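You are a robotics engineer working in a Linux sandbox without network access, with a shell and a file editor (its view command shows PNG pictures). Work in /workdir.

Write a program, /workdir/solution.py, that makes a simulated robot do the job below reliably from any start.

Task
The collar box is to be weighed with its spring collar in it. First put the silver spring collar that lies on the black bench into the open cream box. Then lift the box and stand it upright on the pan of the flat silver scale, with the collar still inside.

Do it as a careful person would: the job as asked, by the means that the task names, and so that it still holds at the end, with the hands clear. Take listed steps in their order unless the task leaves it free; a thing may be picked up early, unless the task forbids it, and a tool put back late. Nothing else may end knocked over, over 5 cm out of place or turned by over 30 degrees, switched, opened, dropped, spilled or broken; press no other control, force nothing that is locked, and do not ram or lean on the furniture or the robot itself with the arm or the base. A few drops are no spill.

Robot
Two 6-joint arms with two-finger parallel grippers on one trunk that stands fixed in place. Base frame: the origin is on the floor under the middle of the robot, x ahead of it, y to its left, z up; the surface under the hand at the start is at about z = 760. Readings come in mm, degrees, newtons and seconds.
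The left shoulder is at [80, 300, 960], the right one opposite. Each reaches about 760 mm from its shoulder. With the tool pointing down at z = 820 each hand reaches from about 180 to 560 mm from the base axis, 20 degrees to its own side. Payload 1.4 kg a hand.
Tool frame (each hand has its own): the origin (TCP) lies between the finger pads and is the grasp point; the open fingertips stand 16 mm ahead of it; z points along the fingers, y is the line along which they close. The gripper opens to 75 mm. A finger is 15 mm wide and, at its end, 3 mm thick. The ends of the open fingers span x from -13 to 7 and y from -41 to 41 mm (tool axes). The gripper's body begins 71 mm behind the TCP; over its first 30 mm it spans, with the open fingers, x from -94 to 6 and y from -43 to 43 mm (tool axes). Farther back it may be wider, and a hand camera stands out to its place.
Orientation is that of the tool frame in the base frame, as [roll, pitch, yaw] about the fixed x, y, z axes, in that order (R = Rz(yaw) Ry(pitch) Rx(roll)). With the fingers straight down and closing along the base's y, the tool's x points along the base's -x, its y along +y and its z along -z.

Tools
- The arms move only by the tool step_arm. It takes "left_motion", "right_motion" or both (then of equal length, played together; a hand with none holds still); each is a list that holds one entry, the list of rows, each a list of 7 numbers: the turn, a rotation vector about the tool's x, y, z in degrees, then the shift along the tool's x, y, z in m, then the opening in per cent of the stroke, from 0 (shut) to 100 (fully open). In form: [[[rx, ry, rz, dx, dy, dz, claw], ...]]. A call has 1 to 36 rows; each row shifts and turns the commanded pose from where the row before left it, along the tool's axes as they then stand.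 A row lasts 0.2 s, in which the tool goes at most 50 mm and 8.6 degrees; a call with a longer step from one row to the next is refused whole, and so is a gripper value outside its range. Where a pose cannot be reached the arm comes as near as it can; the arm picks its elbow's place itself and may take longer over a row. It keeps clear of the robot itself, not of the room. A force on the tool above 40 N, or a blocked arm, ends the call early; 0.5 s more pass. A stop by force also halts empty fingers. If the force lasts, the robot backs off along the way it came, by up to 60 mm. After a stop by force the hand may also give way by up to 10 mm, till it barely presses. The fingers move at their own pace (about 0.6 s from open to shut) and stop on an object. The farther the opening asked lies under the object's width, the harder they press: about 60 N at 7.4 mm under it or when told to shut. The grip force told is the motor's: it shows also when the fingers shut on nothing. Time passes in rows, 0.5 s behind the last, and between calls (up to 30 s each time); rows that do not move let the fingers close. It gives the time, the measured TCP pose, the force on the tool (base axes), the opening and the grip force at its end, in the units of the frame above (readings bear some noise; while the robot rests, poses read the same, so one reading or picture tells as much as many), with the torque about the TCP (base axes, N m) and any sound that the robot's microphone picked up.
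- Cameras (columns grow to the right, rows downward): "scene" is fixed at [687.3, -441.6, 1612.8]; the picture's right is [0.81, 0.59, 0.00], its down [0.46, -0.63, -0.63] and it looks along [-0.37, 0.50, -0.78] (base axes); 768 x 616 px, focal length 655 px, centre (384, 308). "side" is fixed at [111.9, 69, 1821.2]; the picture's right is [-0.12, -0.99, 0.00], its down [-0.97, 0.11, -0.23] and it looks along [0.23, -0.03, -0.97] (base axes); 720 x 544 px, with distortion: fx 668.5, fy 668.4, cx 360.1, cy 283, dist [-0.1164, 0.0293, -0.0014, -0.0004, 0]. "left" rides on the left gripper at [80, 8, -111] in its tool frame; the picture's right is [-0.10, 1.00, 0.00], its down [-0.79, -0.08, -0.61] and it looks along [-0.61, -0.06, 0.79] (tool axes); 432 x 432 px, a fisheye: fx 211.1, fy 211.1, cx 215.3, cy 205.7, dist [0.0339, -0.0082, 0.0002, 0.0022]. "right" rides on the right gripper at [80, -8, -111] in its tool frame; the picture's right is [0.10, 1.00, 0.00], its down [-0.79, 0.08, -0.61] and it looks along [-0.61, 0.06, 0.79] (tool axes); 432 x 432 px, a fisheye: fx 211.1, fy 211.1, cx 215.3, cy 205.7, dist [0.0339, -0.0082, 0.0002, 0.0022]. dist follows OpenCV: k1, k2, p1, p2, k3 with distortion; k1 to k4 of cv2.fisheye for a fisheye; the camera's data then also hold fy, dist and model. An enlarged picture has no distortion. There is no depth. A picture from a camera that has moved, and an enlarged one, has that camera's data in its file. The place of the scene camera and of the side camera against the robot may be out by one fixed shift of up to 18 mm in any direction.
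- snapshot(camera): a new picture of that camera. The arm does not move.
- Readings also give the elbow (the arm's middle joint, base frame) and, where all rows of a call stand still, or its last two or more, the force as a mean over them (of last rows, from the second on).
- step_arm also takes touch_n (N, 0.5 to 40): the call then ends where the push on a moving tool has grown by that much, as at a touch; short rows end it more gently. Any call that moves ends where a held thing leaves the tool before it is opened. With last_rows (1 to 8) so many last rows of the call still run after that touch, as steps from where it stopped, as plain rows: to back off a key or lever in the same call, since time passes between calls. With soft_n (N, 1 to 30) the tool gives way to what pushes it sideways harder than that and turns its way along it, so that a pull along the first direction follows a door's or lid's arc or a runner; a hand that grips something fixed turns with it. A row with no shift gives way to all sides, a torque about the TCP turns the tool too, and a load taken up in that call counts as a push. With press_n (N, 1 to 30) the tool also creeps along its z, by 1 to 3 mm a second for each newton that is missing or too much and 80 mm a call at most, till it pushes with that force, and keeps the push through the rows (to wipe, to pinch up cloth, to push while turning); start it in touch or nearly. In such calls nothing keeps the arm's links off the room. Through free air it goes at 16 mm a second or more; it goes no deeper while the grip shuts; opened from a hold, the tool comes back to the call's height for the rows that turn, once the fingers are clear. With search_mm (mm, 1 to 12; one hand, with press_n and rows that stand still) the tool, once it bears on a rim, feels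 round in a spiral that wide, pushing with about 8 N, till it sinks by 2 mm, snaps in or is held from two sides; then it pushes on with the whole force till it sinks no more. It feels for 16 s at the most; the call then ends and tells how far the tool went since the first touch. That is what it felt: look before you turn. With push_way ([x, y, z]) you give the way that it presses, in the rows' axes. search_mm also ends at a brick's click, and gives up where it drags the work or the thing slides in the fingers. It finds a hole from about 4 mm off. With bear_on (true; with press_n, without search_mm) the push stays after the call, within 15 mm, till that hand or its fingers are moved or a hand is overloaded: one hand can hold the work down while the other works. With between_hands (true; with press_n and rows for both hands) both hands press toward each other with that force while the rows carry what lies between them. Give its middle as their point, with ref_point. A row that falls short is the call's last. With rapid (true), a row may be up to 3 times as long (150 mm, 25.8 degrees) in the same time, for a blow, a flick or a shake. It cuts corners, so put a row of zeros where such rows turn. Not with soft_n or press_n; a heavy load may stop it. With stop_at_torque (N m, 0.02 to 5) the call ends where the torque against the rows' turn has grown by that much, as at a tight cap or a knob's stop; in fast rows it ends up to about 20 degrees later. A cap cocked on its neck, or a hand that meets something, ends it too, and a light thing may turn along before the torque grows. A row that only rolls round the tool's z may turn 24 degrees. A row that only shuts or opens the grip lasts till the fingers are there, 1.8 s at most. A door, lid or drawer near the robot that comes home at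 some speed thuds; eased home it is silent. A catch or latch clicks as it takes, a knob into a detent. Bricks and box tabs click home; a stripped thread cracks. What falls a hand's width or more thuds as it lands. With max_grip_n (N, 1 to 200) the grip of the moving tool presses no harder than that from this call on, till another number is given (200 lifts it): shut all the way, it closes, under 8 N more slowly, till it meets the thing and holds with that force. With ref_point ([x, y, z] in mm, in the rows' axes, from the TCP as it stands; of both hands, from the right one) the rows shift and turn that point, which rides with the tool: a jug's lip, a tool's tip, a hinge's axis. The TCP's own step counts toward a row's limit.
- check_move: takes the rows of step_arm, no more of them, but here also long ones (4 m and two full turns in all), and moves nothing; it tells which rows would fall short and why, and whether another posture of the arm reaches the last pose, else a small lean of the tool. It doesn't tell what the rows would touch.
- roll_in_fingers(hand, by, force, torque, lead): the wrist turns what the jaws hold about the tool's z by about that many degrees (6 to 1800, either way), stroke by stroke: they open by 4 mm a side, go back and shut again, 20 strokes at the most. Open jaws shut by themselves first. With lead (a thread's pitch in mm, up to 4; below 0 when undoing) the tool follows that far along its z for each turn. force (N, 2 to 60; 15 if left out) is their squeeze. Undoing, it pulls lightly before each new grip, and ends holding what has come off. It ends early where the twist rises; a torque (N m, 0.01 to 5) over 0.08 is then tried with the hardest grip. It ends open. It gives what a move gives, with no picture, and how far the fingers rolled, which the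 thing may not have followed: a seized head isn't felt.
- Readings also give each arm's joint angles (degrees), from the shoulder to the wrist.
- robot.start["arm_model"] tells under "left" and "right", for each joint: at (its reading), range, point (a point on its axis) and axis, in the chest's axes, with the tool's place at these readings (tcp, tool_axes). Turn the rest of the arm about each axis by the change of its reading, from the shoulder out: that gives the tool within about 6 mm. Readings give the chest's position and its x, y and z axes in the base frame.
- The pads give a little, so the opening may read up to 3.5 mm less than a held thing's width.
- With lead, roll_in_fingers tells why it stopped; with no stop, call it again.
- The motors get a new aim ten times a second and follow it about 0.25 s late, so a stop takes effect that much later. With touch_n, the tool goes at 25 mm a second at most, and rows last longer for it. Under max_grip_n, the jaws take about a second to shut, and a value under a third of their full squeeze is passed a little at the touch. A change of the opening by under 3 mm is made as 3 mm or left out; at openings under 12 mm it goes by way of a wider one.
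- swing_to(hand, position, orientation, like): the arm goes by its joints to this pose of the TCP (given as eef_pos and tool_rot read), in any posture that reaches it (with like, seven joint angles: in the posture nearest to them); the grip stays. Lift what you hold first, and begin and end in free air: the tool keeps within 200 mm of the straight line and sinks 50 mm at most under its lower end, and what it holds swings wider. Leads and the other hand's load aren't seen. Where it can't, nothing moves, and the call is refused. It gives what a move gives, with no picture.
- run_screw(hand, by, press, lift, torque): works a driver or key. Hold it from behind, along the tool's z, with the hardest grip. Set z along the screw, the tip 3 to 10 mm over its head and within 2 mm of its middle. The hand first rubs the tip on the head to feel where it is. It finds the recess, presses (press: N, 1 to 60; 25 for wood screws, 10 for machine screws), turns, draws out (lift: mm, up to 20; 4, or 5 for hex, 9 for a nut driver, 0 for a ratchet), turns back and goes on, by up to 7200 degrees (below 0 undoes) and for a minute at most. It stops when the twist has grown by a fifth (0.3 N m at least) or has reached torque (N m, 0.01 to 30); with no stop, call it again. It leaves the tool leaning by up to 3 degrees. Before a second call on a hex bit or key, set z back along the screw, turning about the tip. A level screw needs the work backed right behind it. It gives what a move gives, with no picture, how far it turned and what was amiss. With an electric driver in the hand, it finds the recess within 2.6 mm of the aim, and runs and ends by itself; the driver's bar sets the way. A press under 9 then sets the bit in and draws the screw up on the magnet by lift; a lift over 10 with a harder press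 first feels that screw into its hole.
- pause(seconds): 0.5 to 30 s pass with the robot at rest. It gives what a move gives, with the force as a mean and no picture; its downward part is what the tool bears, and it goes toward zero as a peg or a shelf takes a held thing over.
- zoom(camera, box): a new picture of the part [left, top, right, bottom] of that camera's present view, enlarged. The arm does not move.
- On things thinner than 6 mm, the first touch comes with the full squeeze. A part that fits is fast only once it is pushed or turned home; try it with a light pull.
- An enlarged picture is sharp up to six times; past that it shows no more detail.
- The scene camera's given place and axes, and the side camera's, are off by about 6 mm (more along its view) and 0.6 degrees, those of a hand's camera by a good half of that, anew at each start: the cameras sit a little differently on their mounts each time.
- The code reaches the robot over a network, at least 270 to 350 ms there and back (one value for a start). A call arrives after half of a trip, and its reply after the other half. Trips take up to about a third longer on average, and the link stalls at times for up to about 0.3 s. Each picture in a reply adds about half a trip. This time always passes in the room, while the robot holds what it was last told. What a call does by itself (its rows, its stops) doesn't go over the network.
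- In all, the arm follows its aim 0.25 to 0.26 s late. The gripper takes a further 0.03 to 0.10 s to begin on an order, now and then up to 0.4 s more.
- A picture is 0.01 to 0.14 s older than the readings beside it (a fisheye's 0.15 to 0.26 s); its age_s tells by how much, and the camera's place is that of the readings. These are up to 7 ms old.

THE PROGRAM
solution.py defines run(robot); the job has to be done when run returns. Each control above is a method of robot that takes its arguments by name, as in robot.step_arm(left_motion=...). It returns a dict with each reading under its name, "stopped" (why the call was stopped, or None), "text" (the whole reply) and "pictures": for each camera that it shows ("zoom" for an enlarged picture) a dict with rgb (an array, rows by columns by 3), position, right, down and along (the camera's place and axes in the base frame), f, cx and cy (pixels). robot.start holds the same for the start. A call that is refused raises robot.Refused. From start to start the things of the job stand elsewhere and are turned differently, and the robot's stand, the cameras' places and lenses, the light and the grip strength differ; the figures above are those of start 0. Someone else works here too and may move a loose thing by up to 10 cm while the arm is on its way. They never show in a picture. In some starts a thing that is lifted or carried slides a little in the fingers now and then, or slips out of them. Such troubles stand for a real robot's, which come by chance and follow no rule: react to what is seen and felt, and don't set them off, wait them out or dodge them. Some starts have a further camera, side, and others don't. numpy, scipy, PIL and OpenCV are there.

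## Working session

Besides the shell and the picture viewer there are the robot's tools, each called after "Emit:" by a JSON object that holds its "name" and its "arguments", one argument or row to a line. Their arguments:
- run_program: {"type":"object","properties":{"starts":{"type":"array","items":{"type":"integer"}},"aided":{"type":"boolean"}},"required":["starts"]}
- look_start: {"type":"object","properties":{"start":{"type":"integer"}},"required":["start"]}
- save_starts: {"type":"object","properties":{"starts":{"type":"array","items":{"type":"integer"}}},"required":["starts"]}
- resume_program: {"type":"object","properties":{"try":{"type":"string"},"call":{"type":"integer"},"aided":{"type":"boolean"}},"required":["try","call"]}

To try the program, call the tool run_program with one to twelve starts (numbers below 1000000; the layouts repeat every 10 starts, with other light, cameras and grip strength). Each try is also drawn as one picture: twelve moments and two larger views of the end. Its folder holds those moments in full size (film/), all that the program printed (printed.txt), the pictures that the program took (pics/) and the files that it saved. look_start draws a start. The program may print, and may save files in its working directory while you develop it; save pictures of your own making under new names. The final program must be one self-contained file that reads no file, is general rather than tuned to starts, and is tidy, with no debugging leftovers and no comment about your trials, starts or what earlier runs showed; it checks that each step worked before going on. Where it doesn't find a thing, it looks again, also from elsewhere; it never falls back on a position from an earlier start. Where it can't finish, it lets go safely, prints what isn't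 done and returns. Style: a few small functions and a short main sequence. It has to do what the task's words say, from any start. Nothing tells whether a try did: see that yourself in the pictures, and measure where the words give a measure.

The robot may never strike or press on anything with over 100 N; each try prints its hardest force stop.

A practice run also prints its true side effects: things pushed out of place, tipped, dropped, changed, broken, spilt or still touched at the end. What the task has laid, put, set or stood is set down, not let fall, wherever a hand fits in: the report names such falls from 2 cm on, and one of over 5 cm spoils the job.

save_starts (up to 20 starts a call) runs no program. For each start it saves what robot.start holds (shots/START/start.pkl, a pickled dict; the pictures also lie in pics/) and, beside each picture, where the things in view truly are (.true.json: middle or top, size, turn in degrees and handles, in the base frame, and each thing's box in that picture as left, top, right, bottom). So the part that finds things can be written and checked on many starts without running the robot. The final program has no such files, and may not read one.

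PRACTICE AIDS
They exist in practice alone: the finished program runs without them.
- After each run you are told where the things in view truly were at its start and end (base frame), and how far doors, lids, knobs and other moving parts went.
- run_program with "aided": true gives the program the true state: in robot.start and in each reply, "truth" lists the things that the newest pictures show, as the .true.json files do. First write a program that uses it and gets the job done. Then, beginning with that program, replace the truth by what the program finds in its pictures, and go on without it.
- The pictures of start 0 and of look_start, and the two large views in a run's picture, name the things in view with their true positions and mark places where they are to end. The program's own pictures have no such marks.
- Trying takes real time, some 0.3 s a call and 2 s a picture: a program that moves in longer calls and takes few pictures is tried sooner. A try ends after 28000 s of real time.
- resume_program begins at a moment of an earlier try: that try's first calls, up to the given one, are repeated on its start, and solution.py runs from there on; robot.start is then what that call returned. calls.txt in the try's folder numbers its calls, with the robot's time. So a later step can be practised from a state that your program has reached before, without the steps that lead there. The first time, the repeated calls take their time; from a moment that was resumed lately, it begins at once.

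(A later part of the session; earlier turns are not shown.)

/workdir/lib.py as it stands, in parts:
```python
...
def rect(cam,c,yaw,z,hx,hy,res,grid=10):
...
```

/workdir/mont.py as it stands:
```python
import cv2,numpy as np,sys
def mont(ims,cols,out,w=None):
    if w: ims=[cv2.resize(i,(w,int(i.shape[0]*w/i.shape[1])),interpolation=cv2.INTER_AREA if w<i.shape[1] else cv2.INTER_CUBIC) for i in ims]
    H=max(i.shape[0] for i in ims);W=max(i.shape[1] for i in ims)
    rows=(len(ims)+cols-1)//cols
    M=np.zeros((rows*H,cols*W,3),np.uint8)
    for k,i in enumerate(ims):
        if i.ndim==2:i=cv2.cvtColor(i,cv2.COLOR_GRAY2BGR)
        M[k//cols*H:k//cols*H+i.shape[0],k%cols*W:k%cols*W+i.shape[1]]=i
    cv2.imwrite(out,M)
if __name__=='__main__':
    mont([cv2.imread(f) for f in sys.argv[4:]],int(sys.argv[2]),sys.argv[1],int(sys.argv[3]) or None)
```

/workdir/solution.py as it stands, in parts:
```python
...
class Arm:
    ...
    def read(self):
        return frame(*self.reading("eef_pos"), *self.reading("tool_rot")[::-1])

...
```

View /workdir/v/a.png

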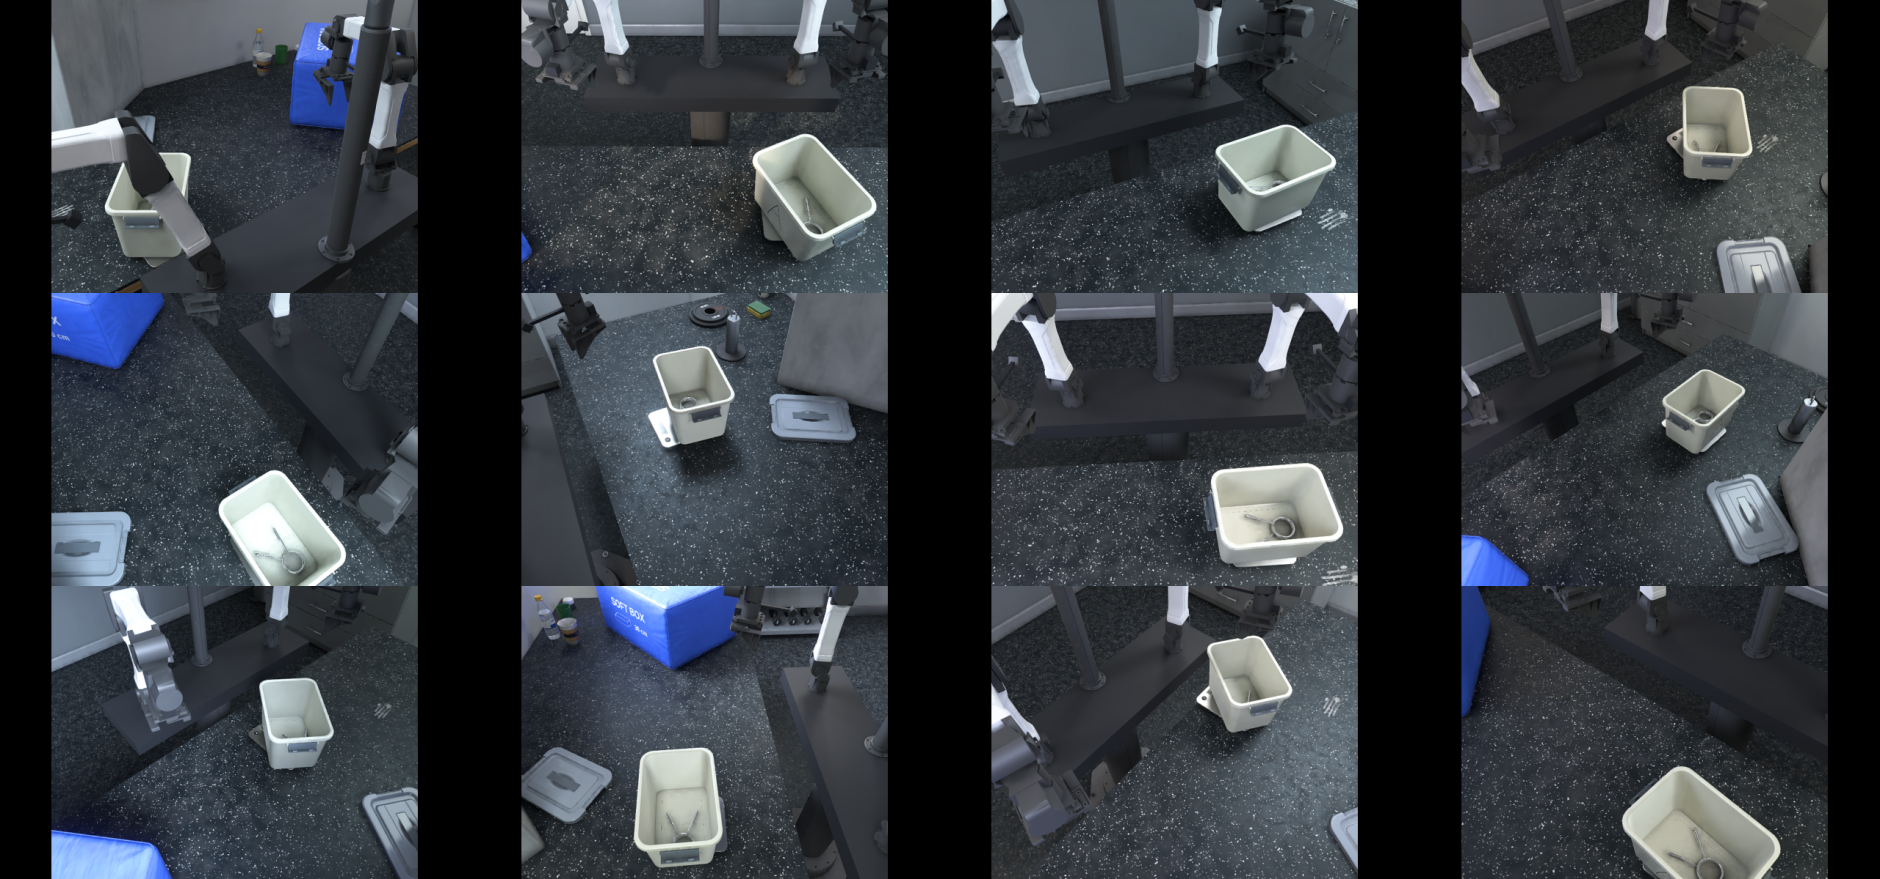

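View /workdir/v/b.png

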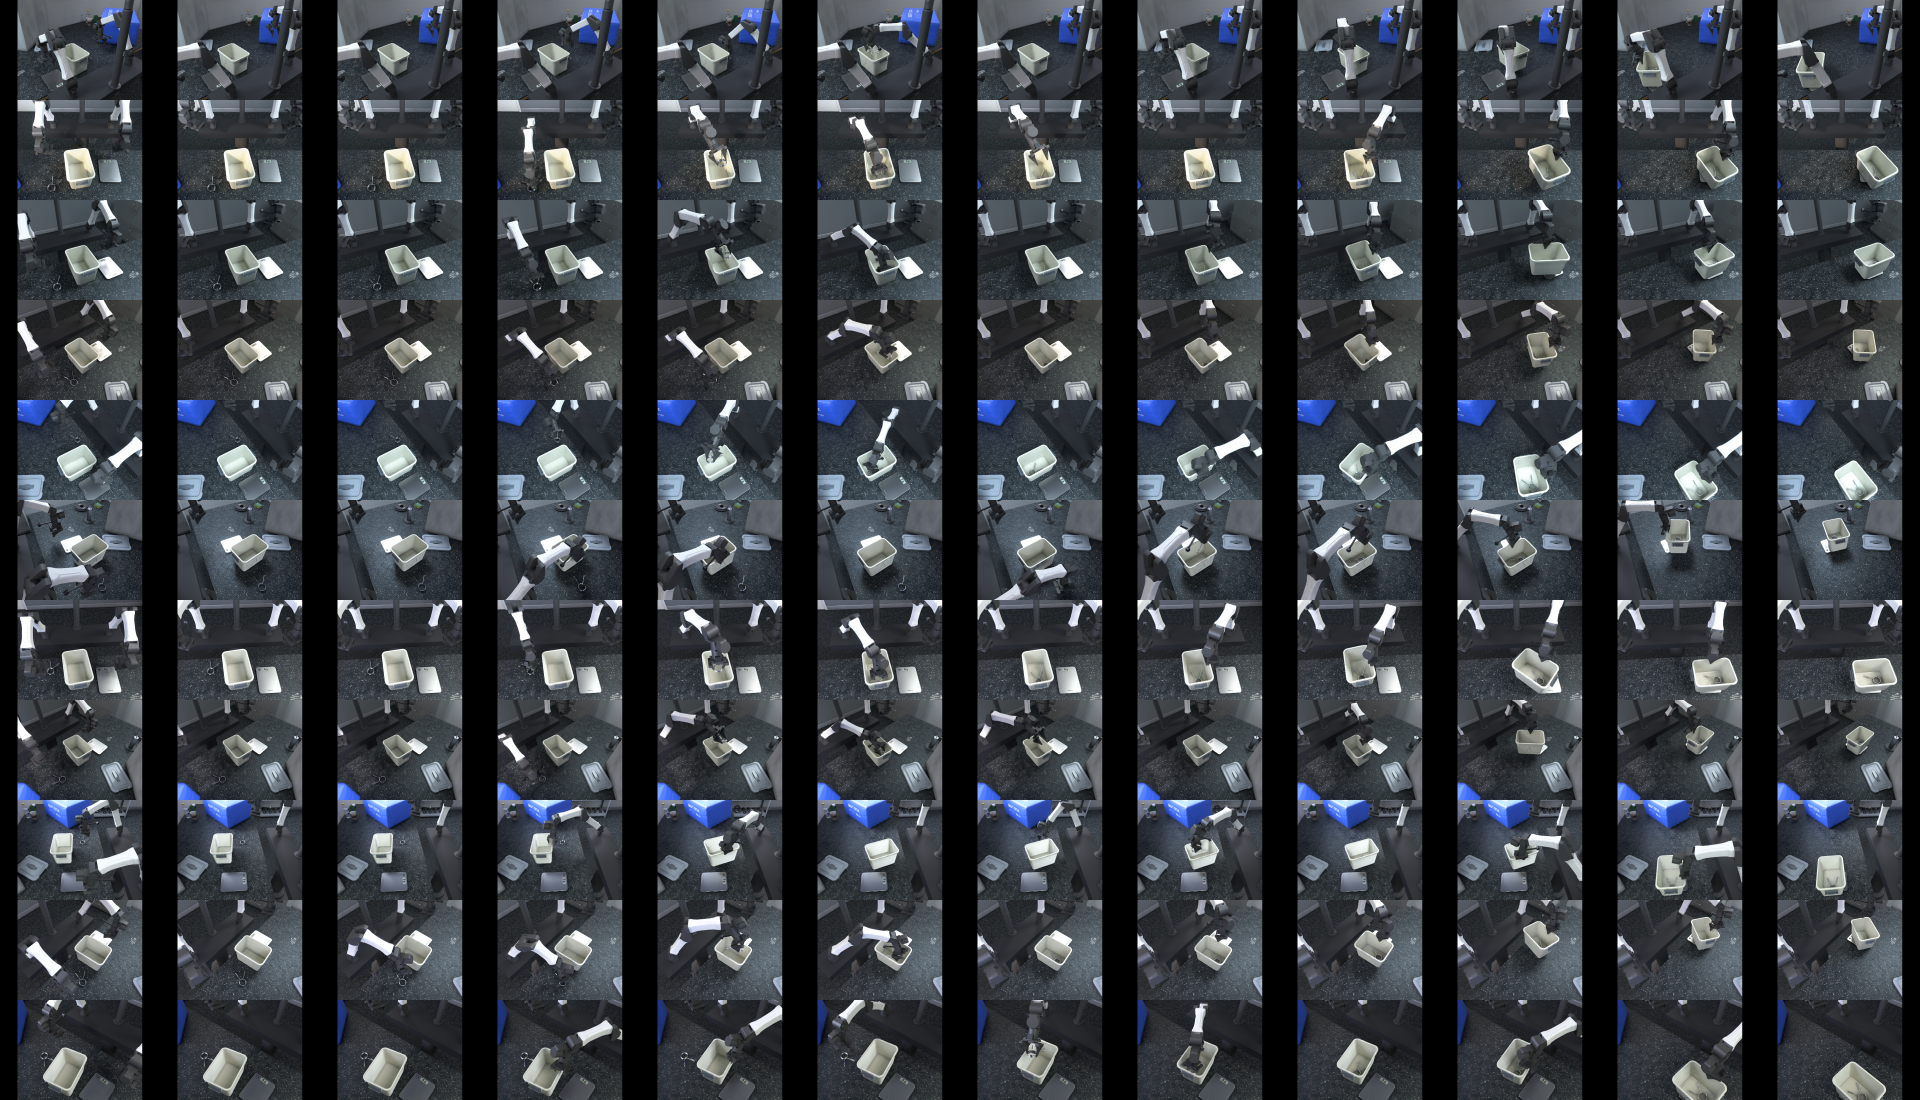

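```bash
cd /workdir && python3 - <<'E'
from lib import *
cam=json.load(open('runs/028_start899/pics/000_scene.json')); print(cam['position'])
cam={k:(np.array(v) if isinstance(v,list) else v) for k,v in cam.items()}
cam['rgb']=cv2.imread('runs/028_start899/pics/000_scene.png')[:,:,::-1]
ims=[cv2.resize(cam['rgb'][:,:,::-1],(748,601))]
for z in (0,):
    im=rect(cam,(0,-1200),90,z,1200,1200,4,200); im=np.clip(im*1.6,0,255).astype(np.uint8); ims.append(im)
cv2.imwrite('v/a.png',np.hstack(ims))
E
grep -n '#' solution.py | grep -v -- '-----'; grep -n 'open(\|import \|truth\|print' solution.py; python3 - <<'E'
import ast,re
s=open('/workdir/solution.py').read(); t=ast.parse(s)
names=[n.name for n in ast.walk(t) if isinstance(n,(ast.FunctionDef,ast.ClassDef))]+[x.id for n in t.body if isinstance(n,ast.Assign) for tg in n.targets for x in ast.walk(tg) if isinstance(x,ast.Name)]
print('unused:',[n for n in set(names) if len(re.findall(r'\b'+n+r'\b',s))<2], len(s.split('\n')))
E
```

```text
[509.1, 568.7, 1591.1]
6:import itertools
8:import cv2
9:import numpy as np
10:from numpy.linalg import inv, norm
11:from scipy.optimize import least_squares
12:from scipy.spatial.transform import Rotation
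1102:        print(f"Not done: {' and '.join(left_to_do)} ({trouble})")
unused: [] 1104
```

View /workdir/v/a.png

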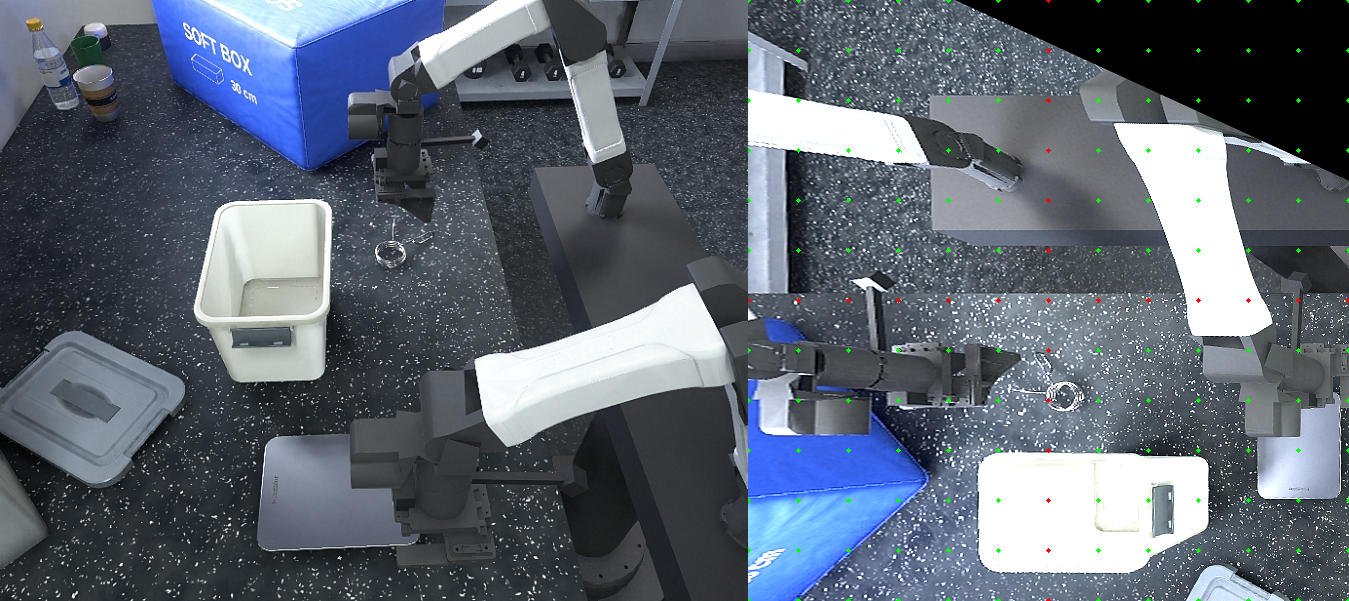

